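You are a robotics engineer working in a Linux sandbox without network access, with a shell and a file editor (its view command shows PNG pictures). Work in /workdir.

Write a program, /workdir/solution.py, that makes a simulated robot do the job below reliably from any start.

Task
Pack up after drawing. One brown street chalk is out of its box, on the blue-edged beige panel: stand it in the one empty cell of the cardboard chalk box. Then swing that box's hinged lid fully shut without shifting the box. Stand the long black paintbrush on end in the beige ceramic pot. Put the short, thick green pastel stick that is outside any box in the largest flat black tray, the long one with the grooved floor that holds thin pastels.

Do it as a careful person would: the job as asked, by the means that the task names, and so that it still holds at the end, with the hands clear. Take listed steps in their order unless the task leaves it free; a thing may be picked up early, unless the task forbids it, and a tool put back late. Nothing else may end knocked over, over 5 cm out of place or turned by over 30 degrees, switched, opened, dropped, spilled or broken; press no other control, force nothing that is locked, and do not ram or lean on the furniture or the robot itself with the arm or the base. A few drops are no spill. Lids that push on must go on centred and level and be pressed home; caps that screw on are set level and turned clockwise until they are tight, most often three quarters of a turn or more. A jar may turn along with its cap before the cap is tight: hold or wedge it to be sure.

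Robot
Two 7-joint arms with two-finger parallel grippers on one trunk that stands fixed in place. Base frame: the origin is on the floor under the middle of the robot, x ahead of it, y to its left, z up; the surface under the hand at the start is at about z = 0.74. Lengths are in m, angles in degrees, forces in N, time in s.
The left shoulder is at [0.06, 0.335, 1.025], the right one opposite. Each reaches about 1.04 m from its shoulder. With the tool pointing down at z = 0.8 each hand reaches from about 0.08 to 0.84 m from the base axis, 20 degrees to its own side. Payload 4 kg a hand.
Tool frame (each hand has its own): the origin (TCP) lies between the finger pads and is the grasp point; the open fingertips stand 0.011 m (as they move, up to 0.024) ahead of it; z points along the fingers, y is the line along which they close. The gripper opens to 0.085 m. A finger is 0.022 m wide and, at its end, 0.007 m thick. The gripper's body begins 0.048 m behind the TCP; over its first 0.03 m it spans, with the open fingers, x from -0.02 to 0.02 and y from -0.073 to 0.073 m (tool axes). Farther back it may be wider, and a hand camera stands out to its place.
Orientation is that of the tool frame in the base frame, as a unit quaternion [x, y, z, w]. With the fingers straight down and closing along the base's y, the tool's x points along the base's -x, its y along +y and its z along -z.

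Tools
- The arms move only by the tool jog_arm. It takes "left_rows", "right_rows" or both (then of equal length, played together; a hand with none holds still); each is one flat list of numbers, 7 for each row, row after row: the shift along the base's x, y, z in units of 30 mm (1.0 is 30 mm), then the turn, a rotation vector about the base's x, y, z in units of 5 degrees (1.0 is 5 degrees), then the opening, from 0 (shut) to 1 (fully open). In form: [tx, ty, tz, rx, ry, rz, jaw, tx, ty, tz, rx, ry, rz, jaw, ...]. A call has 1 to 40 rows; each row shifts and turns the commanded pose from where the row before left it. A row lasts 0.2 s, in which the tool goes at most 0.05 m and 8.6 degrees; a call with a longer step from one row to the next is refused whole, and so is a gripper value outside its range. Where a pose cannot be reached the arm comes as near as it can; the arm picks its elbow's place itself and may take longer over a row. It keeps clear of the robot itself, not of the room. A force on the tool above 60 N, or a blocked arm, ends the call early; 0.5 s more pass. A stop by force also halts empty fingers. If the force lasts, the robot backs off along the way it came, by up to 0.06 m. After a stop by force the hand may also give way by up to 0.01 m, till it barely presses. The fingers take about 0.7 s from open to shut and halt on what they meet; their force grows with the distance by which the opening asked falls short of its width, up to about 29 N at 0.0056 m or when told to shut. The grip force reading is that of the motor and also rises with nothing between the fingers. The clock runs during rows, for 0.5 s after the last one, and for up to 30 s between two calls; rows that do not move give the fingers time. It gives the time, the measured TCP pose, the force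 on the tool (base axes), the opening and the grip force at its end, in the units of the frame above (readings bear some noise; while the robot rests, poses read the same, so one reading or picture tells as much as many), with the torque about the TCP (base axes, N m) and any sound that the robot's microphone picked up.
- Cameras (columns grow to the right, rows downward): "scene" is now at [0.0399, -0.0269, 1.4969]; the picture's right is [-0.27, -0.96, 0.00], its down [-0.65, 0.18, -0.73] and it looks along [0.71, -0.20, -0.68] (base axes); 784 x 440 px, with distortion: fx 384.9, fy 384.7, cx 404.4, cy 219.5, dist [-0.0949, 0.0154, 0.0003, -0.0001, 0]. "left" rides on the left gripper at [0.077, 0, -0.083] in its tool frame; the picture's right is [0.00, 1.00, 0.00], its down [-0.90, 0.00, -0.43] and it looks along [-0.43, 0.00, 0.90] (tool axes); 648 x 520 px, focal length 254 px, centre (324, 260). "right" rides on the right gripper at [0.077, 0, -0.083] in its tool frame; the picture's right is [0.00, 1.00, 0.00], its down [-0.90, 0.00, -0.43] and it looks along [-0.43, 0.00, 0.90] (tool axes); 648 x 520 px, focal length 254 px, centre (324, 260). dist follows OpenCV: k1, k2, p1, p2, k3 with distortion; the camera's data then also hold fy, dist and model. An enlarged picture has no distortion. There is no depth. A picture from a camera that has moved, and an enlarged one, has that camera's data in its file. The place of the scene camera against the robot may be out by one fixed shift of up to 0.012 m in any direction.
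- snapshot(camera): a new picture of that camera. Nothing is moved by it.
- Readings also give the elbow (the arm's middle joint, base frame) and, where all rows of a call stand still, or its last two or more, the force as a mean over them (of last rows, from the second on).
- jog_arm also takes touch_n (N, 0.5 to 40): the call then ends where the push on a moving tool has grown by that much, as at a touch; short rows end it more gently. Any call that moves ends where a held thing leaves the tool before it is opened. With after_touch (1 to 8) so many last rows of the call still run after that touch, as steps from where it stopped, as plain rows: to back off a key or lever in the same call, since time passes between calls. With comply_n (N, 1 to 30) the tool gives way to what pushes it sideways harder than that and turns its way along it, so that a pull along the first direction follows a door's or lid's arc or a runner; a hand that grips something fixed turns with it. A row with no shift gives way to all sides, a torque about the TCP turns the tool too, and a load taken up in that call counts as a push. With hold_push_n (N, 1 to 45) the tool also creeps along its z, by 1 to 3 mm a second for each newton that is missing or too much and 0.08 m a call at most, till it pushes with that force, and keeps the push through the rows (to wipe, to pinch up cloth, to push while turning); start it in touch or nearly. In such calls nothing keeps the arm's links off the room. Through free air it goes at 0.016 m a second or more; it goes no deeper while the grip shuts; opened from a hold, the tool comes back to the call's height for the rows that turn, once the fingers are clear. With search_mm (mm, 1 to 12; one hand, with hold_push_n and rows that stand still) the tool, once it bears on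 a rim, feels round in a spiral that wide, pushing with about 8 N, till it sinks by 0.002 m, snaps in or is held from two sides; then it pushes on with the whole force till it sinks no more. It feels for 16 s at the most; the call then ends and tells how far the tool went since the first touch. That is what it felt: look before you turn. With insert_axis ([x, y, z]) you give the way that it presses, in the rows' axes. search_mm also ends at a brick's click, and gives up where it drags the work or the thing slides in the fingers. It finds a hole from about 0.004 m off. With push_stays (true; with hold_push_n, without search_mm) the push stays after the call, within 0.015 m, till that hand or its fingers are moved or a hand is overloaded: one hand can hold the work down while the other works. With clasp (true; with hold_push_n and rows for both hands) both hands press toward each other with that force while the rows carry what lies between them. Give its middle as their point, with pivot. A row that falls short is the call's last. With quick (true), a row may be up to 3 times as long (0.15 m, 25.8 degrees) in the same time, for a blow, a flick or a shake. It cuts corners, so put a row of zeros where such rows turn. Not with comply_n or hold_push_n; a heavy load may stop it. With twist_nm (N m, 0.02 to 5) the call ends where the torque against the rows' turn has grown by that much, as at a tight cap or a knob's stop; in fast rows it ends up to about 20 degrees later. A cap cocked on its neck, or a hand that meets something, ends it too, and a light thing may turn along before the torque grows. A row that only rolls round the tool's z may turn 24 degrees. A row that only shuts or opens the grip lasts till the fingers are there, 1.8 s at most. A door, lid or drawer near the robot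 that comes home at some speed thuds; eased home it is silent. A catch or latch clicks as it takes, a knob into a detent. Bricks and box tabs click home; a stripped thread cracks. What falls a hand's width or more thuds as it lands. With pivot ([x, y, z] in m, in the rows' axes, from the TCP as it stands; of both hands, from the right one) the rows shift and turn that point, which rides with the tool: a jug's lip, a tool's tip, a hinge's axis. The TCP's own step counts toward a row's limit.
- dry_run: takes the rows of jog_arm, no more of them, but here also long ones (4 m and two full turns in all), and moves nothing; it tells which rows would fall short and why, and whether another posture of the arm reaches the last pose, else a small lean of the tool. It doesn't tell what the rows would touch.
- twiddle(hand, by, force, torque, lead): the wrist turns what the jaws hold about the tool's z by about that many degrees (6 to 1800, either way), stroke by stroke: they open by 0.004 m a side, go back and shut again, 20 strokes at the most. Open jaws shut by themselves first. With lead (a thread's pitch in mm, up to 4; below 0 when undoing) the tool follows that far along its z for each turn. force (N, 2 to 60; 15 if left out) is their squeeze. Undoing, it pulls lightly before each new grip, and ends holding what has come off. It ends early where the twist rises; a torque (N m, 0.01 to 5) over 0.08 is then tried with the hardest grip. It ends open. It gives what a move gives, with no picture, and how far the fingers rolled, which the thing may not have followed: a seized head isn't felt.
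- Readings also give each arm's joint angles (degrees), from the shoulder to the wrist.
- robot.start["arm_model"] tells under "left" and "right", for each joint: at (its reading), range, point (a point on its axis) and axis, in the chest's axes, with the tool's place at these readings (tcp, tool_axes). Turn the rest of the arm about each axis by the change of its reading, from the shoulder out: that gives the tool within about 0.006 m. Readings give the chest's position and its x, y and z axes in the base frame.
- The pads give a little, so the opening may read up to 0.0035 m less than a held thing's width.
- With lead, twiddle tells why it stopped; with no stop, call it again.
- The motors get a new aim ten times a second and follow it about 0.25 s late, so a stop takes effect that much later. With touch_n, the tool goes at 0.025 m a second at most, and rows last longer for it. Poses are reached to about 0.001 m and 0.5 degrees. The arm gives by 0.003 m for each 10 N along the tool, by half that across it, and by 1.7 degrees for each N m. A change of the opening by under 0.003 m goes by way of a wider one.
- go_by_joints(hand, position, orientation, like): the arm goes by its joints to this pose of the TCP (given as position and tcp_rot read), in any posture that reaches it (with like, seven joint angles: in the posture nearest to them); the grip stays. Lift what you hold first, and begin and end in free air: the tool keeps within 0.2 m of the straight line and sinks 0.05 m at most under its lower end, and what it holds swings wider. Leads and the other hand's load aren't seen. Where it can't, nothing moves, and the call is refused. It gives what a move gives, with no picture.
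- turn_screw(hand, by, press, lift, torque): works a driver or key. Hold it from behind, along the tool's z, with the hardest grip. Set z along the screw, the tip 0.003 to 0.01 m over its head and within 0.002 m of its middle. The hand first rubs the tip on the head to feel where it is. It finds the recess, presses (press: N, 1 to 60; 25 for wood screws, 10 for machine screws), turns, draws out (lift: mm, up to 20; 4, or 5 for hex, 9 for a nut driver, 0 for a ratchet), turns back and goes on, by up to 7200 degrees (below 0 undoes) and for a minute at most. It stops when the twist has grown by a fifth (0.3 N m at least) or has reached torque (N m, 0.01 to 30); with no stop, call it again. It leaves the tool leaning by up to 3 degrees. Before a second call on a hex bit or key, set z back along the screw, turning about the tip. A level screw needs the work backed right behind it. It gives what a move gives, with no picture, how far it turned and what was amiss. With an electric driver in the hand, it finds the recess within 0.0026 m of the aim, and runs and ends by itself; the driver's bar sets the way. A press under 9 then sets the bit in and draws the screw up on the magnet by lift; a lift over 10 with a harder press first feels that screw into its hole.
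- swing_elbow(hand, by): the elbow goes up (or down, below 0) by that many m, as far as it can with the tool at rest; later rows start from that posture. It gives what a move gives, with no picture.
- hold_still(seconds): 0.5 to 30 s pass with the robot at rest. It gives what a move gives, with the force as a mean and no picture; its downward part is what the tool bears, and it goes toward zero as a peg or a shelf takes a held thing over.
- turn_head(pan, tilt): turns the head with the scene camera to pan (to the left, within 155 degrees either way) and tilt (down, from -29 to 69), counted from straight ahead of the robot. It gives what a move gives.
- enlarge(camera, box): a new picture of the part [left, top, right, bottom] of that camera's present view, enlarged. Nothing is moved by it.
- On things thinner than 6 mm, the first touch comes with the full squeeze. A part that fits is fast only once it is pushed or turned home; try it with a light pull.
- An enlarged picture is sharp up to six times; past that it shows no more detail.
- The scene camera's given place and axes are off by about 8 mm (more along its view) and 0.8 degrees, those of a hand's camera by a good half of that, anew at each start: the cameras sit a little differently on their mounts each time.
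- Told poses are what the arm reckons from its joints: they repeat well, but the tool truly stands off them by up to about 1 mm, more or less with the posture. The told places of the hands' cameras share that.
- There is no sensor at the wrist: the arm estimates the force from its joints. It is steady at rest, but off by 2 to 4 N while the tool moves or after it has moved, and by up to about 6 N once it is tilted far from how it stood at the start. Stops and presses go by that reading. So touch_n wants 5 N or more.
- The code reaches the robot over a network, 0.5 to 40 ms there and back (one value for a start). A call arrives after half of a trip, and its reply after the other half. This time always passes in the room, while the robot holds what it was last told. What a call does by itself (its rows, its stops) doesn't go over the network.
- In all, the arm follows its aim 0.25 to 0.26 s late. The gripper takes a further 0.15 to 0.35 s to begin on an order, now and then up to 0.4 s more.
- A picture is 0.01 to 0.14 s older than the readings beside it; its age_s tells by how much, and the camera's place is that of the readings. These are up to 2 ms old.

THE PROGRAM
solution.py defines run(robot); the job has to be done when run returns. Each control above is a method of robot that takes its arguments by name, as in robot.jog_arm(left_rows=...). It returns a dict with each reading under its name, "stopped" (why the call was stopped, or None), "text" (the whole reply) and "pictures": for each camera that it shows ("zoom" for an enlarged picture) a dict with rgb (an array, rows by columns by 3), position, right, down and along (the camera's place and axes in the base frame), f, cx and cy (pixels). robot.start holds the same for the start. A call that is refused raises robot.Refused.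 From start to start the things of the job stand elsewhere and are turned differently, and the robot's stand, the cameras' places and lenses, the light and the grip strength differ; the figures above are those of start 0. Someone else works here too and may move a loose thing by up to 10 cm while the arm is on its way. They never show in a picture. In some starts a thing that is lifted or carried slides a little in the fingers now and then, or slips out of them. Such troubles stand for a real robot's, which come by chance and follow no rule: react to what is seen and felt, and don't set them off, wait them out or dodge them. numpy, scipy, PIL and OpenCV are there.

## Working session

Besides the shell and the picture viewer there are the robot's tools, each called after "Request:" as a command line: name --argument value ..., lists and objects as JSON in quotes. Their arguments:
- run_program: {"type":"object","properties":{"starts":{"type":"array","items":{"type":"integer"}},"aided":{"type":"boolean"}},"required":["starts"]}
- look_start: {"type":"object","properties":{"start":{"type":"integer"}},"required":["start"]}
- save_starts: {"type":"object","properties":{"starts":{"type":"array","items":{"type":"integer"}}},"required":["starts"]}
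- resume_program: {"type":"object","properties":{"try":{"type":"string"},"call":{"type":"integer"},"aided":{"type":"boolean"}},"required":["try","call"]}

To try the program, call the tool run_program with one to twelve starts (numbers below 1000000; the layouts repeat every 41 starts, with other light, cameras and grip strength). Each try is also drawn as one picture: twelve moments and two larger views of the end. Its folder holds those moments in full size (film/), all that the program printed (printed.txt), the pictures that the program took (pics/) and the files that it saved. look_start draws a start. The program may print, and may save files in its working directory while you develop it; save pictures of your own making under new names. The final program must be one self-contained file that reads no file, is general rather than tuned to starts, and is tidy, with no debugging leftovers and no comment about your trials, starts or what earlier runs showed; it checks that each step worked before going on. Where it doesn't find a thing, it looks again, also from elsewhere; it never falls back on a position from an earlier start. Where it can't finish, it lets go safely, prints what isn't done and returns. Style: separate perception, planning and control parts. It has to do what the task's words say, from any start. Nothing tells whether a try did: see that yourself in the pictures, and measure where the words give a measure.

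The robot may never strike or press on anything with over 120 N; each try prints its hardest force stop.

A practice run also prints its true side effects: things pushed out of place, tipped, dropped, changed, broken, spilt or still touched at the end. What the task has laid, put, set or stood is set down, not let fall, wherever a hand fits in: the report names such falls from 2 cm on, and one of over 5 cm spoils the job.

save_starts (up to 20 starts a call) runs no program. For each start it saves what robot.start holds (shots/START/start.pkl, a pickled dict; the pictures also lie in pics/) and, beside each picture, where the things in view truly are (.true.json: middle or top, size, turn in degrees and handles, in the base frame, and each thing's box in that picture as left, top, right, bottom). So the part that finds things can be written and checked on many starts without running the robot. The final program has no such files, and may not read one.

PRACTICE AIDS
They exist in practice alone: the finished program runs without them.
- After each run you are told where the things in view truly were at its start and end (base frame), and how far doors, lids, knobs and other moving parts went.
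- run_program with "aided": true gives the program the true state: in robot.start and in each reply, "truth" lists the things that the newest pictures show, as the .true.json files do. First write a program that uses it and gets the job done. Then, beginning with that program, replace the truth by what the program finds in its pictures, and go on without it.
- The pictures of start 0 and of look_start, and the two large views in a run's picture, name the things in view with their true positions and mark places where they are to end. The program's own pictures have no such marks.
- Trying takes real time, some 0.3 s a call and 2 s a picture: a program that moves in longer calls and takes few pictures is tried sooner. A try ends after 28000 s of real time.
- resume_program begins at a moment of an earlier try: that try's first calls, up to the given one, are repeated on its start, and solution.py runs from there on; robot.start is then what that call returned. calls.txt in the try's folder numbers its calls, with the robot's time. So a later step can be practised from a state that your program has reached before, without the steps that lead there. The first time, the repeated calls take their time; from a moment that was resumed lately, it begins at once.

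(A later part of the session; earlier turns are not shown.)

Request:
run_program --starts '[324,325,326,327,328,329,330,331,332,333,334,335]' --aided false

```text
start 324: the program ran to its end; ended at 331 s after 161 calls; force stops 0; side effects: none; picture: runs/050_start324/film.png
truly, at the start (base frame, m): street chalk middle [0.969, 0.212, 0.761], turned -135.0 degrees; empty cell of the chalk box top [0.641, 0.178, 0.743], turned -135.0 degrees; chalk box lid middle [0.7, 0.078, 0.875], turned to 101.0 degrees (shut 0.0, open 112.0); bristle brush middle [0.679, -0.099, 0.746], turned -132.0 degrees; pencil pot middle [0.998, -0.129, 0.788], turned 56.0 degrees; soft half stick middle [0.455, 0.085, 0.747], turned -76.0 degrees; slotted pastel tray top [0.938, -0.541, 0.752], turned -135.0 degrees; street chalk middle [0.579, 0.116, 0.778], turned -149.0 degrees; electric pencil sharpener middle [0.601, -0.297, 0.801], turned -135.0 degrees; street chalk middle [0.6, 0.136, 0.778], turned -149.0 degrees; street chalk middle [0.621, 0.157, 0.778], turned -149.0 degrees; street chalk middle [0.599, 0.096, 0.778], turned -149.0 degrees; street chalk middle [0.62, 0.116, 0.778], turned -149.0 degrees; street chalk middle [0.641, 0.137, 0.778], turned -149.0 degrees; street chalk middle [0.619, 0.076, 0.778], turned -149.0 degrees; street chalk middle [0.64, 0.097, 0.779], turned -149.0 degrees
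truly, at the end (base frame, m): street chalk middle [0.641, 0.179, 0.778], turned -87.0 degrees; chalk box lid middle [0.649, 0.129, 0.816], turned to -0.0 degrees (shut 0.0, open 112.0); bristle brush middle [1.026, -0.124, 0.854], turned 12.0 degrees; pencil pot middle [0.998, -0.129, 0.788], turned 56.0 degrees; soft half stick middle [0.82, -0.427, 0.759], turned -151.0 degrees; slotted pastel tray top [0.938, -0.541, 0.752], turned -135.0 degrees
truly, parts that move: chalk box lid turns from 0 (shut) to 112 (open) degrees: 101 at the start, -0 to 101.1 on the way, -0 at the end; fixative spray trigger turns from 0 (shut) to 20 (open) degrees: -0 at the start, -0 to -0 on the way, -0 at the end

start 325: the program ran to its end; ended at 430 s after 210 calls; force stops 0; side effects: none; picture: runs/050_start325/film.png
truly, at the start (base frame, m): street chalk middle [0.969, 0.212, 0.761], turned -135.0 degrees; empty cell of the chalk box top [0.641, 0.178, 0.743], turned -135.0 degrees; chalk box lid middle [0.7, 0.078, 0.875], turned to 101.0 degrees (shut 0.0, open 112.0); bristle brush middle [0.679, -0.099, 0.746], turned -132.0 degrees; pencil pot middle [0.989, -0.124, 0.788], turned -130.0 degrees; soft half stick middle [0.508, -0.101, 0.747], turned 28.0 degrees; slotted pastel tray top [0.938, -0.541, 0.752], turned -135.0 degrees; electric pencil sharpener middle [0.601, -0.297, 0.801], turned -135.0 degrees; street chalk middle [0.579, 0.116, 0.778], turned -149.0 degrees; street chalk middle [0.6, 0.137, 0.778], turned -149.0 degrees; shavings tray middle [0.592, -0.288, 0.765], turned -135.0 degrees; street chalk middle [0.621, 0.157, 0.778], turned -149.0 degrees; street chalk middle [0.599, 0.096, 0.778], turned -149.0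 degrees; street chalk middle [0.62, 0.117, 0.778], turned -149.0 degrees
truly, at the end (base frame, m): street chalk middle [0.641, 0.178, 0.778], turned -69.0 degrees; chalk box lid middle [0.649, 0.129, 0.816], turned to -0.0 degrees (shut 0.0, open 112.0); bristle brush middle [1.016, -0.116, 0.853], turned 14.0 degrees; pencil pot middle [0.989, -0.124, 0.788], turned -130.0 degrees; soft half stick middle [0.821, -0.428, 0.759], turned 31.0 degrees; slotted pastel tray top [0.938, -0.541, 0.752], turned -135.0 degrees
truly, parts that move: chalk box lid turns from 0 (shut) to 112 (open) degrees: 101 at the start, -0 to 101 on the way, -0 at the end; fixative spray trigger turns from 0 (shut) to 20 (open) degrees: -0 at the start, -0 to -0 on the way, -0 at the end
stand the brush in the pot: the brush is no longer where it was seen

start 326: the program ran to its end; ended at 414 s after 203 calls; force stops 0; side effects: none; picture: runs/050_start326/film.png
truly, at the start (base frame, m): street chalk middle [0.969, 0.212, 0.761], turned -135.0 degrees; empty cell of the chalk box top [0.641, 0.178, 0.743], turned -135.0 degrees; chalk box lid middle [0.7, 0.078, 0.875], turned to 101.0 degrees (shut 0.0, open 112.0); bristle brush middle [0.659, -0.12, 0.746], turned -142.0 degrees; pencil pot middle [0.989, -0.248, 0.788], turned 4.0 degrees; soft half stick middle [0.581, 0.029, 0.747], turned 138.0 degrees; slotted pastel tray top [0.938, -0.541, 0.752], turned -135.0 degrees; street chalk middle [0.579, 0.116, 0.778], turned -149.0 degrees; street chalk middle [0.6, 0.137, 0.778], turned -149.0 degrees; street chalk middle [0.599, 0.096, 0.778], turned -149.0 degrees; street chalk middle [0.621, 0.157, 0.778], turned -149.0 degrees; street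 chalk middle [0.62, 0.117, 0.778], turned -149.0 degrees; street chalk middle [0.619, 0.076, 0.778], turned -149.0 degrees; street chalk middle [0.641, 0.137, 0.778], turned -149.0 degrees; street chalk middle [0.64, 0.097, 0.779], turned -149.0 degrees; electric pencil sharpener middle [0.601, -0.297, 0.801], turned -135.0 degrees
truly, at the end (base frame, m): street chalk middle [0.641, 0.179, 0.778], turned -84.0 degrees; chalk box lid middle [0.649, 0.129, 0.816], turned to -0.0 degrees (shut 0.0, open 112.0); bristle brush middle [1.018, -0.253, 0.854], turned 13.0 degrees; pencil pot middle [0.989, -0.248, 0.788], turned 4.0 degrees; soft half stick middle [0.823, -0.427, 0.759], turned 106.0 degrees; slotted pastel tray top [0.938, -0.541, 0.752], turned -135.0 degrees
truly, parts that move: chalk box lid turns from 0 (shut) to 112 (open) degrees: 101 at the start, -0 to 101.1 on the way, -0 at the end; fixative spray trigger turns from 0 (shut) to 20 (open) degrees: -0 at the start, -0 to -0 on the way, -0 at the end
stand the brush in the pot: the brush is no longer where it was seen

start 327: the program ran to its end; ended at 318 s after 158 calls; force stops 0; side effects: none; picture: runs/050_start327/film.png
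truly, at the start (base frame, m): street chalk middle [0.969, 0.212, 0.761], turned -135.0 degrees; empty cell of the chalk box top [0.641, 0.178, 0.743], turned -135.0 degrees; chalk box lid middle [0.7, 0.078, 0.875], turned to 101.0 degrees (shut 0.0, open 112.0); bristle brush middle [0.679, -0.099, 0.746], turned -132.0 degrees; pencil pot middle [0.974, -0.128, 0.788], turned 149.0 degrees; soft half stick middle [0.494, -0.121, 0.747], turned 148.0 degrees; slotted pastel tray top [0.938, -0.541, 0.752], turned -135.0 degrees; street chalk middle [0.579, 0.116, 0.778], turned -149.0 degrees; street chalk middle [0.6, 0.137, 0.778], turned -149.0 degrees; street chalk middle [0.599, 0.096, 0.778], turned -149.0 degrees; street chalk middle [0.621, 0.157, 0.778], turned -149.0 degrees; street chalk middle [0.62, 0.117, 0.778], turned -149.0 degrees; street chalk middle [0.619, 0.076, 0.778], turned -149.0 degrees; street chalk middle [0.641, 0.137, 0.778], turned -149.0 degrees; street chalk middle [0.64, 0.097, 0.779], turned -149.0 degrees; street chalk middle [0.661, 0.158, 0.778], turned -149.0 degrees
truly, at the end (base frame, m): street chalk middle [0.641, 0.179, 0.778], turned -85.0 degrees; chalk box lid middle [0.649, 0.129, 0.816], turned to -0.0 degrees (shut 0.0, open 112.0); bristle brush middle [1.001, -0.12, 0.854], turned 13.0 degrees; pencil pot middle [0.974, -0.128, 0.788], turned 149.0 degrees; soft half stick middle [0.822, -0.427, 0.759], turned 31.0 degrees; slotted pastel tray top [0.938, -0.541, 0.752], turned -135.0 degrees
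truly, parts that move: chalk box lid turns from 0 (shut) to 112 (open) degrees: 101 at the start, -0 to 101.1 on the way, -0 at the end; fixative spray trigger turns from 0 (shut) to 20 (open) degrees: -0 at the start, -0 to -0 on the way, -0 at the end

start 328: the program ran to its end; ended at 493 s after 246 calls; force stops 0; side effects: none; picture: runs/050_start328/film.png
truly, at the start (base frame, m): street chalk middle [0.969, 0.212, 0.761], turned -135.0 degrees; empty cell of the chalk box top [0.641, 0.178, 0.743], turned -135.0 degrees; chalk box lid middle [0.7, 0.078, 0.875], turned to 101.0 degrees (shut 0.0, open 112.0); bristle brush middle [0.677, -0.121, 0.746], turned -127.0 degrees; pencil pot middle [0.945, -0.206, 0.788], turned 56.0 degrees; soft half stick middle [0.479, -0.095, 0.747], turned -171.0 degrees
truly, at the end (base frame, m): street chalk middle [0.641, 0.178, 0.778], turned -84.0 degrees; chalk box lid middle [0.649, 0.129, 0.816], turned to -0.0 degrees (shut 0.0, open 112.0); bristle brush middle [0.973, -0.201, 0.854], turned 17.0 degrees; pencil pot middle [0.945, -0.206, 0.788], turned 56.0 degrees; soft half stick middle [0.822, -0.427, 0.759], turned -164.0 degrees; slotted pastel tray top [0.938, -0.541, 0.752], turned -135.0 degrees
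truly, parts that move: chalk box lid turns from 0 (shut) to 112 (open) degrees: 101 at the start, -0 to 101.1 on the way, -0 at the end; fixative spray trigger turns from 0 (shut) to 20 (open) degrees: -0 at the start, -0 to -0 on the way, -0 at the end
stand the brush in the pot: the brush is no longer where it was seen
stand the brush in the pot: stopped in row 8 (right hand): the held thing left the tool; the commanded pose is now the measured one

start 329: the program ran to its end; ended at 348 s after 166 calls; force stops 0; side effects: none; picture: runs/050_start329/film.png
truly, at the start (base frame, m): street chalk middle [0.969, 0.212, 0.761], turned -135.0 degrees; empty cell of the chalk box top [0.641, 0.178, 0.743], turned -135.0 degrees; chalk box lid middle [0.7, 0.078, 0.875], turned to 101.0 degrees (shut 0.0, open 112.0); bristle brush middle [0.679, -0.099, 0.746], turned -132.0 degrees; pencil pot middle [0.986, -0.129, 0.788], turned -78.0 degrees; soft half stick middle [0.559, 0.181, 0.747], turned 80.0 degrees; slotted pastel tray top [0.938, -0.541, 0.752], turned -135.0 degrees; street chalk middle [0.6, 0.137, 0.778], turned -149.0 degrees; street chalk middle [0.579, 0.116, 0.778], turned -149.0 degrees; street chalk middle [0.621, 0.157, 0.778], turned -149.0 degrees; street chalk middle [0.662, 0.199, 0.778], turned -149.0 degrees; street chalk middle [0.62, 0.117, 0.778], turned -149.0 degrees; street chalk middle [0.599, 0.096, 0.778], turned -149.0 degrees; street chalk middle [0.641, 0.137, 0.778], turned -149.0 degrees; street chalk middle [0.661, 0.158, 0.778], turned -149.0 degrees; street chalk middle [0.682, 0.179, 0.778], turned -149.0 degrees
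truly, at the end (base frame, m): street chalk middle [0.641, 0.179, 0.778], turned -70.0 degrees; chalk box lid middle [0.649, 0.129, 0.816], turned to -0.0 degrees (shut 0.0, open 112.0); bristle brush middle [1.014, -0.123, 0.853], turned 11.0 degrees; pencil pot middle [0.986, -0.129, 0.788], turned -78.0 degrees; soft half stick middle [0.819, -0.426, 0.759], turned 78.0 degrees; slotted pastel tray top [0.938, -0.541, 0.752], turned -135.0 degrees
truly, parts that move: chalk box lid turns from 0 (shut) to 112 (open) degrees: 101 at the start, -0 to 101.1 on the way, -0 at the end; fixative spray trigger turns from 0 (shut) to 20 (open) degrees: -0 at the start, -0 to -0 on the way, -0 at the end

start 330: the program ran to its end; ended at 382 s after 185 calls; force stops 0; side effects: none; picture: runs/050_start330/film.png
truly, at the start (base frame, m): street chalk middle [0.969, 0.212, 0.761], turned -135.0 degrees; empty cell of the chalk box top [0.641, 0.178, 0.743], turned -135.0 degrees; chalk box lid middle [0.7, 0.078, 0.875], turned to 101.0 degrees (shut 0.0, open 112.0); bristle brush middle [0.718, -0.09, 0.746], turned -133.0 degrees; pencil pot middle [0.966, -0.211, 0.788], turned 9.0 degrees; soft half stick middle [0.482, -0.132, 0.747], turned -78.0 degrees; slotted pastel tray top [0.938, -0.541, 0.752], turned -135.0 degrees; electric pencil sharpener middle [0.601, -0.297, 0.801], turned -135.0 degrees; street chalk middle [0.579, 0.116, 0.778], turned -149.0 degrees; street chalk middle [0.6, 0.137, 0.778], turned -149.0 degrees; street chalk middle [0.599, 0.096, 0.778], turned -149.0 degrees; street chalk middle [0.621, 0.157, 0.778], turned -149.0 degrees; street chalk middle [0.62, 0.117, 0.778], turned -149.0 degrees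; street chalk middle [0.641, 0.137, 0.778], turned -149.0 degrees; street chalk middle [0.619, 0.076, 0.778], turned -149.0 degrees; shavings tray middle [0.592, -0.288, 0.765], turned -135.0 degrees
truly, at the end (base frame, m): street chalk middle [0.64, 0.178, 0.778], turned -85.0 degrees; chalk box lid middle [0.649, 0.129, 0.816], turned to -0.0 degrees (shut 0.0, open 112.0); bristle brush middle [0.995, -0.205, 0.853], turned 14.0 degrees; pencil pot middle [0.966, -0.211, 0.788], turned 9.0 degrees; soft half stick middle [0.823, -0.43, 0.759], turned -149.0 degrees; slotted pastel tray top [0.938, -0.541, 0.752], turned -135.0 degrees
truly, parts that move: chalk box lid turns from 0 (shut) to 112 (open) degrees: 101 at the start, -0 to 101 on the way, -0 at the end; fixative spray trigger turns from 0 (shut) to 20 (open) degrees: -0 at the start, -0 to -0 on the way, -0 at the end

start 331: the program ran to its end; ended at 338 s after 165 calls; force stops 0; side effects: none; picture: runs/050_start331/film.png
truly, at the start (base frame, m): street chalk middle [1.004, 0.177, 0.761], turned -135.0 degrees; empty cell of the chalk box top [0.677, 0.143, 0.743], turned -135.0 degrees; chalk box lid middle [0.735, 0.043, 0.875], turned to 101.0 degrees (shut 0.0, open 112.0); bristle brush middle [0.714, -0.134, 0.746], turned -132.0 degrees; pencil pot middle [0.974, -0.132, 0.788], turned -135.0 degrees; soft half stick middle [0.499, -0.122, 0.747], turned 136.0 degrees; slotted pastel tray top [0.974, -0.576, 0.752], turned -135.0 degrees; street chalk middle [0.614, 0.08, 0.778], turned -149.0 degrees; street chalk middle [0.635, 0.101, 0.778], turned -149.0 degrees; street chalk middle [0.656, 0.122, 0.778], turned -149.0 degrees; street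 chalk middle [0.634, 0.06, 0.778], turned -149.0 degrees; street chalk middle [0.655, 0.081, 0.778], turned -149.0 degrees; street chalk middle [0.676, 0.102, 0.778], turned -149.0 degrees; electric pencil sharpener middle [0.636, -0.332, 0.801], turned -135.0 degrees; street chalk middle [0.654, 0.041, 0.778], turned -149.0 degrees; street chalk middle [0.675, 0.061, 0.779], turned -149.0 degrees
truly, at the end (base frame, m): street chalk middle [0.676, 0.143, 0.778], turned -84.0 degrees; empty cell of the chalk box top [0.677, 0.143, 0.743], turned -135.0 degrees; chalk box lid middle [0.685, 0.093, 0.816], turned to -0.0 degrees (shut 0.0, open 112.0); bristle brush middle [1.001, -0.125, 0.854], turned 12.0 degrees; pencil pot middle [0.974, -0.132, 0.788], turned -135.0 degrees; soft half stick middle [0.856, -0.463, 0.759], turned 0.0 degrees; slotted pastel tray top [0.974, -0.576, 0.752], turned -135.0 degrees
truly, parts that move: chalk box lid turns from 0 (shut) to 112 (open) degrees: 101 at the start, -0 to 101.1 on the way, -0 at the end; fixative spray trigger turns from 0 (shut) to 20 (open) degrees: -0 at the start, -0 to -0 on the way, -0 at the end

start 332: the program ran to its end; ended at 345 s after 174 calls; force stops 0; side effects: none; picture: runs/050_start332/film.png
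truly, at the start (base frame, m): street chalk middle [0.969, 0.212, 0.761], turned -135.0 degrees; empty cell of the chalk box top [0.641, 0.178, 0.743], turned -135.0 degrees; chalk box lid middle [0.7, 0.078, 0.875], turned to 101.0 degrees (shut 0.0, open 112.0); bristle brush middle [0.518, -0.082, 0.746], turned 44.0 degrees; pencil pot middle [0.916, -0.235, 0.788], turned 133.0 degrees; soft half stick middle [0.505, 0.024, 0.747], turned -168.0 degrees; street chalk middle [0.6, 0.136, 0.778], turned -149.0 degrees; street chalk middle [0.579, 0.116, 0.778], turned -149.0 degrees; street chalk middle [0.621, 0.157, 0.778], turned -149.0 degrees; street chalk middle [0.662, 0.199, 0.778], turned -149.0 degrees; street chalk middle [0.62, 0.116, 0.778], turned -149.0 degrees; street chalk middle [0.599, 0.096, 0.778], turned -149.0 degrees; street chalk middle [0.641, 0.137, 0.778], turned -149.0 degrees; street chalk middle [0.661, 0.158, 0.778], turned -149.0 degrees; street chalk middle [0.682, 0.179, 0.778], turned -149.0 degrees; street chalk middle [0.64, 0.097, 0.779], turned -149.0 degrees
truly, at the end (base frame, m): street chalk middle [0.641, 0.179, 0.778], turned -99.0 degrees; chalk box lid middle [0.649, 0.129, 0.816], turned to -0.0 degrees (shut 0.0, open 112.0); bristle brush middle [0.946, -0.233, 0.853], turned -1.0 degrees; pencil pot middle [0.916, -0.235, 0.788], turned 132.0 degrees; soft half stick middle [0.82, -0.428, 0.759], turned -165.0 degrees; slotted pastel tray top [0.938, -0.541, 0.752], turned -136.0 degrees
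truly, parts that move: chalk box lid turns from 0 (shut) to 112 (open) degrees: 101 at the start, -0 to 101.1 on the way, -0 at the end; fixative spray trigger turns from 0 (shut) to 20 (open) degrees: -0 at the start, -0 to -0 on the way, -0 at the end

start 333: the program ran to its end; ended at 341 s after 170 calls; force stops 0; side effects: none; picture: runs/050_start333/film.png
truly, at the start (base frame, m): street chalk middle [0.969, 0.212, 0.761], turned -135.0 degrees; empty cell of the chalk box top [0.641, 0.178, 0.743], turned -135.0 degrees; chalk box lid middle [0.7, 0.078, 0.875], turned to 101.0 degrees (shut 0.0, open 112.0); bristle brush middle [0.679, -0.099, 0.746], turned -132.0 degrees; pencil pot middle [1.012, -0.259, 0.788], turned 170.0 degrees; soft half stick middle [0.552, -0.018, 0.747], turned -102.0 degrees; slotted pastel tray top [0.938, -0.541, 0.752], turned -135.0 degrees; electric pencil sharpener middle [0.601, -0.297, 0.801], turned -135.0 degrees; shavings tray middle [0.592, -0.288, 0.765], turned -135.0 degrees; street chalk middle [0.639, 0.056, 0.778], turned -149.0 degrees; street chalk middle [0.619, 0.076, 0.778], turned -149.0 degrees; sanding paddle middle [0.659, -0.037, 0.743], turned -132.0 degrees; street chalk middle [0.599, 0.096, 0.778], turned -149.0 degrees; soft half stick middle [0.686, -0.233, 0.747], turned -135.0 degrees; street chalk middle [0.579, 0.116, 0.778], turned -149.0 degrees
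truly, at the end (base frame, m): street chalk middle [0.642, 0.177, 0.778], turned -83.0 degrees; chalk box lid middle [0.649, 0.129, 0.816], turned to -0.0 degrees (shut 0.0, open 112.0); bristle brush middle [1.04, -0.258, 0.854], turned 1.0 degrees; pencil pot middle [1.012, -0.259, 0.788], turned 170.0 degrees; soft half stick middle [0.821, -0.426, 0.759], turned 180.0 degrees; slotted pastel tray top [0.938, -0.541, 0.752], turned -135.0 degrees
truly, parts that move: chalk box lid turns from 0 (shut) to 112 (open) degrees: 101 at the start, -0 to 101.1 on the way, -0 at the end; fixative spray trigger turns from 0 (shut) to 20 (open) degrees: -0 at the start, -0 to -0 on the way, -0 at the end

start 334: the program ran to its end; ended at 435 s after 206 calls; force stops 0; side effects: none; picture: runs/050_start334/film.png
truly, at the start (base frame, m): street chalk middle [0.969, 0.212, 0.761], turned -135.0 degrees; chalk box lid middle [0.7, 0.078, 0.875], turned to 101.0 degrees (shut 0.0, open 112.0); bristle brush middle [0.679, -0.099, 0.746], turned -132.0 degrees; pencil pot middle [1.009, -0.241, 0.788], turned 158.0 degrees; soft half stick middle [0.549, -0.146, 0.747], turned -150.0 degrees; slotted pastel tray top [0.938, -0.541, 0.752], turned -135.0 degrees; street chalk middle [0.579, 0.116, 0.778], turned -149.0 degrees; street chalk middle [0.6, 0.137, 0.778], turned -149.0 degrees; street chalk middle [0.599, 0.096, 0.778], turned -149.0 degrees; street chalk middle [0.621, 0.157, 0.778], turned -149.0 degrees; street chalk middle [0.62, 0.117, 0.778], turned -149.0 degrees; street chalk middle [0.619, 0.076, 0.778], turned -149.0 degrees; street chalk middle [0.641, 0.137, 0.778], turned -149.0 degrees; street chalk middle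 [0.64, 0.097, 0.779], turned -149.0 degrees; street chalk middle [0.639, 0.056, 0.778], turned -149.0 degrees; street chalk middle [0.661, 0.158, 0.778], turned -149.0 degrees
truly, at the end (base frame, m): street chalk middle [0.641, 0.178, 0.778], turned -85.0 degrees; chalk box lid middle [0.649, 0.129, 0.816], turned to -0.0 degrees (shut 0.0, open 112.0); bristle brush middle [1.037, -0.237, 0.854], turned 11.0 degrees; pencil pot middle [1.009, -0.241, 0.788], turned 158.0 degrees; soft half stick middle [0.826, -0.429, 0.759], turned -135.0 degrees; slotted pastel tray top [0.938, -0.541, 0.752], turned -135.0 degrees
truly, parts that move: chalk box lid turns from 0 (shut) to 112 (open) degrees: 101 at the start, -0 to 101 on the way, -0 at the end; fixative spray trigger turns from 0 (shut) to 20 (open) degrees: -0 at the start, -0 to -0 on the way, -0 at the end
stand the brush in the pot: the brush is no longer where it was seen

start 335: the program ran to its end; ended at 340 s after 163 calls; force stops 0; side effects: none; picture: runs/050_start335/film.png
truly, at the start (base frame, m): street chalk middle [0.969, 0.212, 0.761], turned -135.0 degrees; empty cell of the chalk box top [0.641, 0.178, 0.743], turned -135.0 degrees; chalk box lid middle [0.7, 0.078, 0.875], turned to 101.0 degrees (shut 0.0, open 112.0); bristle brush middle [0.679, -0.099, 0.746], turned -132.0 degrees; pencil pot middle [0.984, -0.246, 0.788], turned 40.0 degrees; soft half stick middle [0.56, -0.192, 0.747], turned -67.0 degrees; slotted pastel tray top [0.938, -0.541, 0.752], turned -135.0 degrees; electric pencil sharpener middle [0.601, -0.297, 0.801], turned -135.0 degrees; shavings tray middle [0.592, -0.288, 0.765], turned -135.0 degrees
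truly, at the end (base frame, m): street chalk middle [0.641, 0.179, 0.778], turned -83.0 degrees; chalk box lid middle [0.649, 0.129, 0.816], turned to -0.0 degrees (shut 0.0, open 112.0); bristle brush middle [1.013, -0.244, 0.854], turned 6.0 degrees; pencil pot middle [0.984, -0.246, 0.788], turned 40.0 degrees; soft half stick middle [0.824, -0.43, 0.759], turned -14.0 degrees; slotted pastel tray top [0.938, -0.541, 0.752], turned -135.0 degrees
truly, parts that move: chalk box lid turns from 0 (shut) to 112 (open) degrees: 101 at the start, -0 to 101 on the way, -0 at the end; fixative spray trigger turns from 0 (shut) to 20 (open) degrees: -0 at the start, -0 to -0 on the way, -0 at the end
```

Request:
run_program --starts '[336,337,338,339,340,358,349,366,367,377,383,394]' --aided false

```text
start 336: the program ran to its end; ended at 485 s after 231 calls; force stops 0; side effects: none; picture: runs/051_start336/film.png
truly, at the start (base frame, m): street chalk middle [0.969, 0.212, 0.761], turned -135.0 degrees; empty cell of the chalk box top [0.641, 0.178, 0.743], turned -135.0 degrees; chalk box lid middle [0.7, 0.078, 0.875], turned to 101.0 degrees (shut 0.0, open 112.0); bristle brush middle [0.679, -0.099, 0.746], turned -132.0 degrees; pencil pot middle [0.96, -0.222, 0.788], turned 17.0 degrees; soft half stick middle [0.532, 0.026, 0.747], turned -136.0 degrees; slotted pastel tray top [0.938, -0.541, 0.752], turned -135.0 degrees; electric pencil sharpener middle [0.601, -0.297, 0.801], turned -135.0 degrees; street chalk middle [0.579, 0.116, 0.778], turned -149.0 degrees; street chalk middle [0.6, 0.137, 0.778], turned -149.0 degrees; street chalk middle [0.599, 0.096, 0.778], turned -149.0 degrees; street chalk middle [0.621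, 0.157, 0.778], turned -149.0 degrees; street chalk middle [0.62, 0.117, 0.778], turned -149.0 degrees; street chalk middle [0.641, 0.137, 0.778], turned -149.0 degrees; street chalk middle [0.619, 0.076, 0.778], turned -149.0 degrees; street chalk middle [0.64, 0.097, 0.779], turned -149.0 degrees
truly, at the end (base frame, m): street chalk middle [0.64, 0.18, 0.778], turned -84.0 degrees; chalk box lid middle [0.648, 0.13, 0.816], turned to -0.0 degrees (shut 0.0, open 112.0); bristle brush middle [0.989, -0.22, 0.853], turned -3.0 degrees; pencil pot middle [0.96, -0.222, 0.788], turned 17.0 degrees; soft half stick middle [0.824, -0.431, 0.759], turned -149.0 degrees; slotted pastel tray top [0.938, -0.541, 0.752], turned -135.0 degrees
truly, parts that move: chalk box lid turns from 0 (shut) to 112 (open) degrees: 101 at the start, -0 to 101.1 on the way, -0 at the end; fixative spray trigger turns from 0 (shut) to 20 (open) degrees: -0 at the start, -0 to -0 on the way, -0 at the end

start 337: the program ran to its end; ended at 362 s after 184 calls; force stops 0; side effects: none; picture: runs/051_start337/film.png
truly, at the start (base frame, m): street chalk middle [0.969, 0.212, 0.761], turned -135.0 degrees; empty cell of the chalk box top [0.641, 0.178, 0.743], turned -135.0 degrees; chalk box lid middle [0.7, 0.078, 0.875], turned to 101.0 degrees (shut 0.0, open 112.0); bristle brush middle [0.679, -0.099, 0.746], turned -132.0 degrees; pencil pot middle [0.955, -0.288, 0.788], turned -174.0 degrees; soft half stick middle [0.552, 0.036, 0.747], turned 156.0 degrees; slotted pastel tray top [0.938, -0.541, 0.752], turned -135.0 degrees; street chalk middle [0.6, 0.137, 0.778], turned -149.0 degrees; street chalk middle [0.579, 0.116, 0.778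], turned -149.0 degrees; street chalk middle [0.621, 0.157, 0.778], turned -149.0 degrees; street chalk middle [0.599, 0.096, 0.778], turned -149.0 degrees; street chalk middle [0.62, 0.117, 0.778], turned -149.0 degrees; street chalk middle [0.662, 0.199, 0.778], turned -149.0 degrees; street chalk middle [0.641, 0.137, 0.778], turned -149.0 degrees; street chalk middle [0.661, 0.158, 0.778], turned -149.0 degrees; street chalk middle [0.682, 0.179, 0.778], turned -149.0 degrees
truly, at the end (base frame, m): street chalk middle [0.641, 0.179, 0.778], turned -95.0 degrees; chalk box lid middle [0.649, 0.129, 0.816], turned to -0.0 degrees (shut 0.0, open 112.0); bristle brush middle [0.984, -0.288, 0.853], turned -1.0 degrees; pencil pot middle [0.955, -0.288, 0.788], turned -174.0 degrees; soft half stick middle [0.821, -0.427, 0.759], turned 105.0 degrees; slotted pastel tray top [0.938, -0.541, 0.752], turned -135.0 degrees
truly, parts that move: chalk box lid turns from 0 (shut) to 112 (open) degrees: 101 at the start, -0 to 101.1 on the way, -0 at the end; fixative spray trigger turns from 0 (shut) to 20 (open) degrees: -0 at the start, -0 to -0 on the way, -0 at the end

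start 338: the program ran to its end; ended at 334 s after 166 calls; force stops 0; side effects: none; picture: runs/051_start338/film.png
truly, at the start (base frame, m): street chalk middle [0.969, 0.212, 0.761], turned -135.0 degrees; empty cell of the chalk box top [0.641, 0.178, 0.743], turned -135.0 degrees; chalk box lid middle [0.7, 0.078, 0.875], turned to 101.0 degrees (shut 0.0, open 112.0); bristle brush middle [0.679, -0.099, 0.746], turned -132.0 degrees; pencil pot middle [0.979, -0.137, 0.788], turned -174.0 degrees; soft half stick middle [0.52, -0.073, 0.747], turned -129.0 degrees; slotted pastel tray top [0.938, -0.541, 0.752], turned -135.0 degrees; electric pencil sharpener middle [0.601, -0.297, 0.801], turned -135.0 degrees; shavings tray middle [0.592, -0.288, 0.765], turned -135.0 degrees; street chalk middle [0.639, 0.056, 0.778], turned -149.0 degrees; street chalk middle [0.619, 0.076, 0.778], turned -149.0 degrees; street chalk middle [0.599, 0.096, 0.778], turned -149.0 degrees; sanding paddle middle [0.659, -0.037, 0.743], turned -132.0 degrees; street chalk middle [0.579, 0.116, 0.778], turned -149.0 degrees; soft half stick middle [0.686, -0.233, 0.747], turned -135.0 degrees
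truly, at the end (base frame, m): street chalk middle [0.64, 0.179, 0.778], turned -87.0 degrees; chalk box lid middle [0.649, 0.129, 0.816], turned to -0.0 degrees (shut 0.0, open 112.0); bristle brush middle [1.007, -0.131, 0.854], turned 15.0 degrees; pencil pot middle [0.979, -0.137, 0.788], turned -174.0 degrees; soft half stick middle [0.822, -0.428, 0.759], turned -150.0 degrees; slotted pastel tray top [0.938, -0.541, 0.752], turned -135.0 degrees
truly, parts that move: chalk box lid turns from 0 (shut) to 112 (open) degrees: 101 at the start, -0 to 101.1 on the way, -0 at the end; fixative spray trigger turns from 0 (shut) to 20 (open) degrees: -0 at the start, -0 to -0 on the way, -0 at the end

start 339: the program ran to its end; ended at 327 s after 156 calls; force stops 0; side effects: none; picture: runs/051_start339/film.png
truly, at the start (base frame, m): street chalk middle [0.969, 0.212, 0.761], turned -135.0 degrees; empty cell of the chalk box top [0.641, 0.178, 0.743], turned -135.0 degrees; chalk box lid middle [0.7, 0.078, 0.875], turned to 101.0 degrees (shut 0.0, open 112.0); bristle brush middle [0.532, -0.072, 0.746], turned 133.0 degrees; pencil pot middle [0.958, -0.289, 0.788], turned 5.0 degrees; soft half stick middle [0.52, 0.045, 0.747], turned 142.0 degrees; slotted pastel tray top [0.938, -0.541, 0.752], turned -135.0 degrees; street chalk middle [0.579, 0.116, 0.778], turned -149.0 degrees; street chalk middle [0.6, 0.137, 0.778], turned -149.0 degrees; street chalk middle [0.599, 0.096, 0.778], turned -149.0 degrees; street chalk middle [0.621, 0.157, 0.778], turned -149.0 degrees; street chalk middle [0.62, 0.117, 0.778], turned -149.0 degrees; street chalk middle [0.641, 0.137, 0.778], turned -149.0 degrees; street chalk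 middle [0.619, 0.076, 0.778], turned -149.0 degrees; street chalk middle [0.64, 0.097, 0.779], turned -149.0 degrees; street chalk middle [0.662, 0.199, 0.778], turned -149.0 degrees
truly, at the end (base frame, m): street chalk middle [0.642, 0.179, 0.778], turned -83.0 degrees; chalk box lid middle [0.649, 0.129, 0.816], turned to -0.0 degrees (shut 0.0, open 112.0); bristle brush middle [0.988, -0.286, 0.853], turned 6.0 degrees; pencil pot middle [0.958, -0.289, 0.788], turned 5.0 degrees; soft half stick middle [0.822, -0.426, 0.759], turned 165.0 degrees; slotted pastel tray top [0.938, -0.541, 0.752], turned -135.0 degrees
truly, parts that move: chalk box lid turns from 0 (shut) to 112 (open) degrees: 101 at the start, -0 to 101 on the way, -0 at the end; fixative spray trigger turns from 0 (shut) to 20 (open) degrees: -0 at the start, -0 to -0 on the way, -0 at the end

start 340: the program ran to its end; ended at 381 s after 190 calls; force stops 0; side effects: none; picture: runs/051_start340/film.png
truly, at the start (base frame, m): street chalk middle [0.969, 0.212, 0.761], turned -135.0 degrees; empty cell of the chalk box top [0.641, 0.178, 0.743], turned -135.0 degrees; chalk box lid middle [0.7, 0.078, 0.875], turned to 101.0 degrees (shut 0.0, open 112.0); bristle brush middle [0.702, -0.095, 0.746], turned 38.0 degrees; pencil pot middle [0.965, -0.262, 0.788], turned -116.0 degrees; soft half stick middle [0.518, 0.013, 0.747], turned 130.0 degrees; slotted pastel tray top [0.938, -0.541, 0.752], turned -135.0 degrees; street chalk middle [0.579, 0.116, 0.778], turned -149.0 degrees; street chalk middle [0.6, 0.137, 0.778], turned -149.0 degrees; street chalk middle [0.599, 0.096, 0.778], turned -149.0 degrees; street chalk middle [0.621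, 0.157, 0.778], turned -149.0 degrees; street chalk middle [0.62, 0.117, 0.778], turned -149.0 degrees; electric pencil sharpener middle [0.601, -0.297, 0.801], turned -135.0 degrees; street chalk middle [0.619, 0.076, 0.778], turned -149.0 degrees; street chalk middle [0.641, 0.137, 0.778], turned -149.0 degrees; street chalk middle [0.64, 0.097, 0.779], turned -149.0 degrees
truly, at the end (base frame, m): street chalk middle [0.642, 0.179, 0.778], turned -83.0 degrees; chalk box lid middle [0.649, 0.129, 0.816], turned to -0.0 degrees (shut 0.0, open 112.0); bristle brush middle [0.994, -0.26, 0.854], turned 3.0 degrees; pencil pot middle [0.965, -0.262, 0.788], turned -116.0 degrees; soft half stick middle [0.82, -0.426, 0.759], turned 30.0 degrees; slotted pastel tray top [0.938, -0.541, 0.752], turned -135.0 degrees
truly, parts that move: chalk box lid turns from 0 (shut) to 112 (open) degrees: 101 at the start, -0 to 101 on the way, -0 at the end; fixative spray trigger turns from 0 (shut) to 20 (open) degrees: -0 at the start, -0 to -0 on the way, -0 at the end

start 358: the program ran to its end; ended at 443 s after 211 calls; force stops 0; side effects: none; picture: runs/051_start358/film.png
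truly, at the start (base frame, m): street chalk middle [0.969, 0.212, 0.761], turned -135.0 degrees; empty cell of the chalk box top [0.641, 0.178, 0.743], turned -135.0 degrees; chalk box lid middle [0.7, 0.078, 0.875], turned to 101.0 degrees (shut 0.0, open 112.0); bristle brush middle [0.679, -0.099, 0.746], turned -132.0 degrees; pencil pot middle [0.937, -0.259, 0.788], turned 155.0 degrees; soft half stick middle [0.489, 0.088, 0.747], turned 8.0 degrees; slotted pastel tray top [0.938, -0.541, 0.752], turned -135.0 degrees; electric pencil sharpener middle [0.601, -0.297, 0.801], turned -135.0 degrees; shavings tray middle [0.592, -0.288, 0.765], turned -135.0 degrees
truly, at the end (base frame, m): street chalk middle [0.641, 0.179, 0.778], turned -68.0 degrees; chalk box lid middle [0.649, 0.129, 0.816], turned to -0.0 degrees (shut 0.0, open 112.0); bristle brush middle [0.965, -0.257, 0.854], turned 3.0 degrees; pencil pot middle [0.937, -0.259, 0.788], turned 155.0 degrees; soft half stick middle [0.821, -0.427, 0.759], turned 15.0 degrees; slotted pastel tray top [0.938, -0.541, 0.752], turned -135.0 degrees
truly, parts that move: chalk box lid turns from 0 (shut) to 112 (open) degrees: 101 at the start, -0 to 101.1 on the way, -0 at the end; fixative spray trigger turns from 0 (shut) to 20 (open) degrees: -0 at the start, -0 to -0 on the way, -0 at the end
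stand the brush in the pot: the brush is no longer where it was seen

start 349: the program ran to its end; ended at 330 s after 165 calls; force stops 0; side effects: none; picture: runs/051_start349/film.png
truly, at the start (base frame, m): street chalk middle [0.969, 0.212, 0.761], turned -135.0 degrees; empty cell of the chalk box top [0.641, 0.178, 0.743], turned -135.0 degrees; chalk box lid middle [0.7, 0.078, 0.875], turned to 101.0 degrees (shut 0.0, open 112.0); bristle brush middle [0.491, -0.089, 0.746], turned 114.0 degrees; pencil pot middle [0.972, -0.206, 0.788], turned -8.0 degrees; soft half stick middle [0.503, 0.067, 0.747], turned -10.0 degrees; slotted pastel tray top [0.938, -0.541, 0.752], turned -135.0 degrees; electric pencil sharpener middle [0.601, -0.297, 0.801], turned -135.0 degrees; shavings tray middle [0.592, -0.288, 0.765], turned -135.0 degrees; street chalk middle [0.639, 0.056, 0.778], turned -149.0 degrees; street chalk middle [0.619, 0.076, 0.778], turned -149.0 degrees; street chalk middle [0.599, 0.096, 0.778], turned -149.0 degrees
truly, at the end (base frame, m): street chalk middle [0.641, 0.178, 0.778], turned -85.0 degrees; chalk box lid middle [0.649, 0.129, 0.816], turned to -0.0 degrees (shut 0.0, open 112.0); bristle brush middle [1.001, -0.201, 0.853], turned 10.0 degrees; pencil pot middle [0.972, -0.206, 0.788], turned -8.0 degrees; soft half stick middle [0.823, -0.428, 0.759], turned -14.0 degrees; slotted pastel tray top [0.938, -0.541, 0.752], turned -135.0 degrees
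truly, parts that move: chalk box lid turns from 0 (shut) to 112 (open) degrees: 101 at the start, -0 to 101.1 on the way, -0 at the end; fixative spray trigger turns from 0 (shut) to 20 (open) degrees: -0 at the start, -0 to -0 on the way, -0 at the end

start 366: the program ran to its end; ended at 330 s after 162 calls; force stops 0; side effects: none; picture: runs/051_start366/film.png
truly, at the start (base frame, m): street chalk middle [0.969, 0.212, 0.761], turned -135.0 degrees; empty cell of the chalk box top [0.641, 0.178, 0.743], turned -135.0 degrees; chalk box lid middle [0.7, 0.078, 0.875], turned to 101.0 degrees (shut 0.0, open 112.0); bristle brush middle [0.679, -0.099, 0.746], turned -132.0 degrees; pencil pot middle [0.989, -0.124, 0.788], turned -130.0 degrees; soft half stick middle [0.508, -0.101, 0.747], turned 28.0 degrees; slotted pastel tray top [0.938, -0.541, 0.752], turned -135.0 degrees; electric pencil sharpener middle [0.601, -0.297, 0.801], turned -135.0 degrees; street chalk middle [0.579, 0.116, 0.778], turned -149.0 degrees; street chalk middle [0.6, 0.137, 0.778], turned -149.0 degrees; shavings tray middle [0.592, -0.288, 0.765], turned -135.0 degrees; street chalk middle [0.599, 0.096, 0.778], turned -149.0 degrees; street chalk middle [0.621, 0.157, 0.778], turned -149.0 degrees; street chalk middle [0.62, 0.117, 0.778], turned -149.0 degrees; street chalk middle [0.641, 0.137, 0.778], turned -149.0 degrees; street chalk middle [0.619, 0.076, 0.778], turned -149.0 degrees
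truly, at the end (base frame, m): street chalk middle [0.641, 0.179, 0.778], turned -87.0 degrees; chalk box lid middle [0.649, 0.129, 0.816], turned to -0.0 degrees (shut 0.0, open 112.0); bristle brush middle [1.017, -0.118, 0.854], turned 14.0 degrees; pencil pot middle [0.989, -0.124, 0.788], turned -130.0 degrees; soft half stick middle [0.822, -0.429, 0.759], turned 30.0 degrees; slotted pastel tray top [0.939, -0.541, 0.752], turned -135.0 degrees
truly, parts that move: chalk box lid turns from 0 (shut) to 112 (open) degrees: 101 at the start, -0 to 101.1 on the way, -0 at the end; fixative spray trigger turns from 0 (shut) to 20 (open) degrees: -0 at the start, -0 to -0 on the way, -0 at the end

start 367: the program ran to its end; ended at 605 s after 315 calls; force stops 0; side effects: sanding paddle was pushed out of place; picture: runs/051_start367/film.png
truly, at the start (base frame, m): street chalk middle [0.969, 0.212, 0.761], turned -135.0 degrees; empty cell of the chalk box top [0.641, 0.178, 0.743], turned -135.0 degrees; chalk box lid middle [0.7, 0.078, 0.875], turned to 101.0 degrees (shut 0.0, open 112.0); bristle brush middle [0.659, -0.12, 0.746], turned -142.0 degrees; pencil pot middle [0.989, -0.248, 0.788], turned 4.0 degrees; soft half stick middle [0.581, 0.029, 0.747], turned 138.0 degrees; slotted pastel tray top [0.938, -0.541, 0.752], turned -135.0 degrees; electric pencil sharpener middle [0.601, -0.297, 0.801], turned -135.0 degrees; street chalk middle [0.579, 0.116, 0.778], turned -149.0 degrees; street chalk middle [0.6, 0.137, 0.778], turned -149.0 degrees; street chalk middle [0.621, 0.157, 0.778], turned -149.0 degrees; street chalk middle [0.599, 0.096, 0.778], turned -149.0 degrees; street chalk middle [0.62, 0.117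, 0.778], turned -149.0 degrees; street chalk middle [0.641, 0.137, 0.778], turned -149.0 degrees; street chalk middle [0.619, 0.076, 0.778], turned -149.0 degrees; street chalk middle [0.64, 0.097, 0.779], turned -149.0 degrees
truly, at the end (base frame, m): chalk box lid middle [0.649, 0.136, 0.816], turned to -0.0 degrees (shut 0.0, open 112.0); bristle brush middle [1.019, -0.245, 0.853], turned 5.0 degrees; pencil pot middle [0.989, -0.248, 0.788], turned 4.0 degrees; soft half stick middle [0.576, 0.092, 0.747], turned 134.0 degrees; slotted pastel tray top [0.938, -0.541, 0.752], turned -135.0 degrees
truly, parts that move: chalk box lid turns from 0 (shut) to 112 (open) degrees: 101 at the start, -0 to 101.1 on the way, -0 at the end; fixative spray trigger turns from 0 (shut) to 20 (open) degrees: -0 at the start, -0 to -0 on the way, -0 at the end
stand the brush in the pot: the brush is no longer where it was seen
put the green stick in the tray: neither hand can take the stick where it lies
put the green stick in the tray: neither hand can take the stick where it lies
put the green stick in the tray: neither hand can take the stick where it lies
put the green stick in the tray: neither hand can take the stick where it lies
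put the green stick in the tray: neither hand can take the stick where it lies
Not done: put the green stick in the tray

start 377: the program ran to its end; ended at 336 s after 163 calls; force stops 0; side effects: none; picture: runs/051_start377/film.png
truly, at the start (base frame, m): street chalk middle [0.969, 0.212, 0.761], turned -135.0 degrees; empty cell of the chalk box top [0.641, 0.178, 0.743], turned -135.0 degrees; chalk box lid middle [0.7, 0.078, 0.875], turned to 101.0 degrees (shut 0.0, open 112.0); bristle brush middle [0.679, -0.099, 0.746], turned -132.0 degrees; pencil pot middle [0.96, -0.222, 0.788], turned 17.0 degrees; soft half stick middle [0.532, 0.026, 0.747], turned -136.0 degrees; slotted pastel tray top [0.938, -0.541, 0.752], turned -135.0 degrees; electric pencil sharpener middle [0.601, -0.297, 0.801], turned -135.0 degrees; shavings tray middle [0.592, -0.288, 0.765], turned -135.0 degrees; street chalk middle [0.579, 0.116, 0.778], turned -149.0 degrees; street chalk middle [0.6, 0.137, 0.778], turned -149.0 degrees; street chalk middle [0.621, 0.157, 0.778], turned -149.0 degrees; street chalk middle [0.599, 0.096, 0.778], turned -149.0 degrees; street chalk middle [0.62, 0.117, 0.778], turned -149.0 degrees; street chalk middle [0.641, 0.137, 0.778], turned -149.0 degrees; street chalk middle [0.619, 0.076, 0.778], turned -149.0 degrees
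truly, at the end (base frame, m): street chalk middle [0.64, 0.178, 0.778], turned -84.0 degrees; chalk box lid middle [0.649, 0.129, 0.816], turned to -0.0 degrees (shut 0.0, open 112.0); bristle brush middle [0.989, -0.219, 0.854], turned 5.0 degrees; pencil pot middle [0.96, -0.222, 0.788], turned 17.0 degrees; soft half stick middle [0.821, -0.426, 0.759], turned -150.0 degrees; slotted pastel tray top [0.938, -0.541, 0.752], turned -135.0 degrees
truly, parts that move: chalk box lid turns from 0 (shut) to 112 (open) degrees: 101 at the start, -0 to 101.1 on the way, -0 at the end; fixative spray trigger turns from 0 (shut) to 20 (open) degrees: -0 at the start, -0 to -0 on the way, -0 at the end

start 383: the program ran to its end; ended at 333 s after 164 calls; force stops 0; side effects: none; picture: runs/051_start383/film.png
truly, at the start (base frame, m): street chalk middle [0.969, 0.141, 0.761], turned -135.0 degrees; empty cell of the chalk box top [0.641, 0.107, 0.743], turned -135.0 degrees; chalk box lid middle [0.7, 0.008, 0.875], turned to 101.0 degrees (shut 0.0, open 112.0); bristle brush middle [0.679, -0.17, 0.746], turned -132.0 degrees; pencil pot middle [0.997, -0.298, 0.788], turned 36.0 degrees; soft half stick middle [0.429, -0.028, 0.747], turned -64.0 degrees; electric pencil sharpener middle [0.601, -0.368, 0.801], turned -135.0 degrees; shavings tray middle [0.592, -0.359, 0.765], turned -135.0 degrees; soft half stick middle [0.686, -0.304, 0.747], turned -135.0 degrees; sanding paddle middle [0.659, -0.107, 0.743], turned -132.0 degrees; water bowl middle [0.799, -0.226, 0.771], turned -135.0 degrees; street chalk middle [0.639, -0.015, 0.778], turned -149.0 degrees
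truly, at the end (base frame, m): street chalk middle [0.642, 0.108, 0.778], turned -73.0 degrees; empty cell of the chalk box top [0.642, 0.107, 0.743], turned -135.0 degrees; chalk box lid middle [0.649, 0.058, 0.816], turned to -0.0 degrees (shut 0.0, open 112.0); bristle brush middle [1.026, -0.297, 0.853], turned 2.0 degrees; pencil pot middle [0.997, -0.298, 0.788], turned 36.0 degrees; soft half stick middle [0.823, -0.5, 0.759], turned -166.0 degrees; slotted pastel tray top [0.938, -0.612, 0.752], turned -135.0 degrees
truly, parts that move: chalk box lid turns from 0 (shut) to 112 (open) degrees: 101 at the start, -0 to 101 on the way, -0 at the end; fixative spray trigger turns from 0 (shut) to 20 (open) degrees: -0 at the start, -0 to -0 on the way, -0 at the end

start 394: the program ran to its end; ended at 381 s after 188 calls; force stops 0; side effects: none; picture: runs/051_start394/film.png
truly, at the start (base frame, m): street chalk middle [0.969, 0.212, 0.761], turned -135.0 degrees; empty cell of the chalk box top [0.641, 0.178, 0.743], turned -135.0 degrees; chalk box lid middle [0.7, 0.078, 0.875], turned to 101.0 degrees (shut 0.0, open 112.0); bristle brush middle [0.679, -0.099, 0.746], turned -132.0 degrees; pencil pot middle [0.949, -0.184, 0.788], turned 41.0 degrees; soft half stick middle [0.59, -0.005, 0.747], turned -100.0 degrees; slotted pastel tray top [0.938, -0.541, 0.752], turned -135.0 degrees; electric pencil sharpener middle [0.601, -0.297, 0.801], turned -135.0 degrees; shavings tray middle [0.592, -0.288, 0.765], turned -135.0 degrees; street chalk middle [0.579, 0.116, 0.778], turned -149.0 degrees; street chalk middle [0.6, 0.136, 0.778], turned -149.0 degrees; street chalk middle [0.621, 0.157, 0.778], turned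 -149.0 degrees; street chalk middle [0.599, 0.096, 0.778], turned -149.0 degrees; street chalk middle [0.62, 0.116, 0.778], turned -149.0 degrees; street chalk middle [0.641, 0.137, 0.778], turned -149.0 degrees
truly, at the end (base frame, m): street chalk middle [0.641, 0.179, 0.778], turned -82.0 degrees; chalk box lid middle [0.649, 0.129, 0.816], turned to -0.0 degrees (shut 0.0, open 112.0); bristle brush middle [0.977, -0.179, 0.854], turned 12.0 degrees; pencil pot middle [0.949, -0.184, 0.788], turned 41.0 degrees; soft half stick middle [0.821, -0.428, 0.759], turned -151.0 degrees; slotted pastel tray top [0.938, -0.541, 0.752], turned -136.0 degrees
truly, parts that move: chalk box lid turns from 0 (shut) to 112 (open) degrees: 101 at the start, -0 to 101.1 on the way, -0 at the end; fixative spray trigger turns from 0 (shut) to 20 (open) degrees: -0 at the start, -0 to -0 on the way, -0 at the end
```

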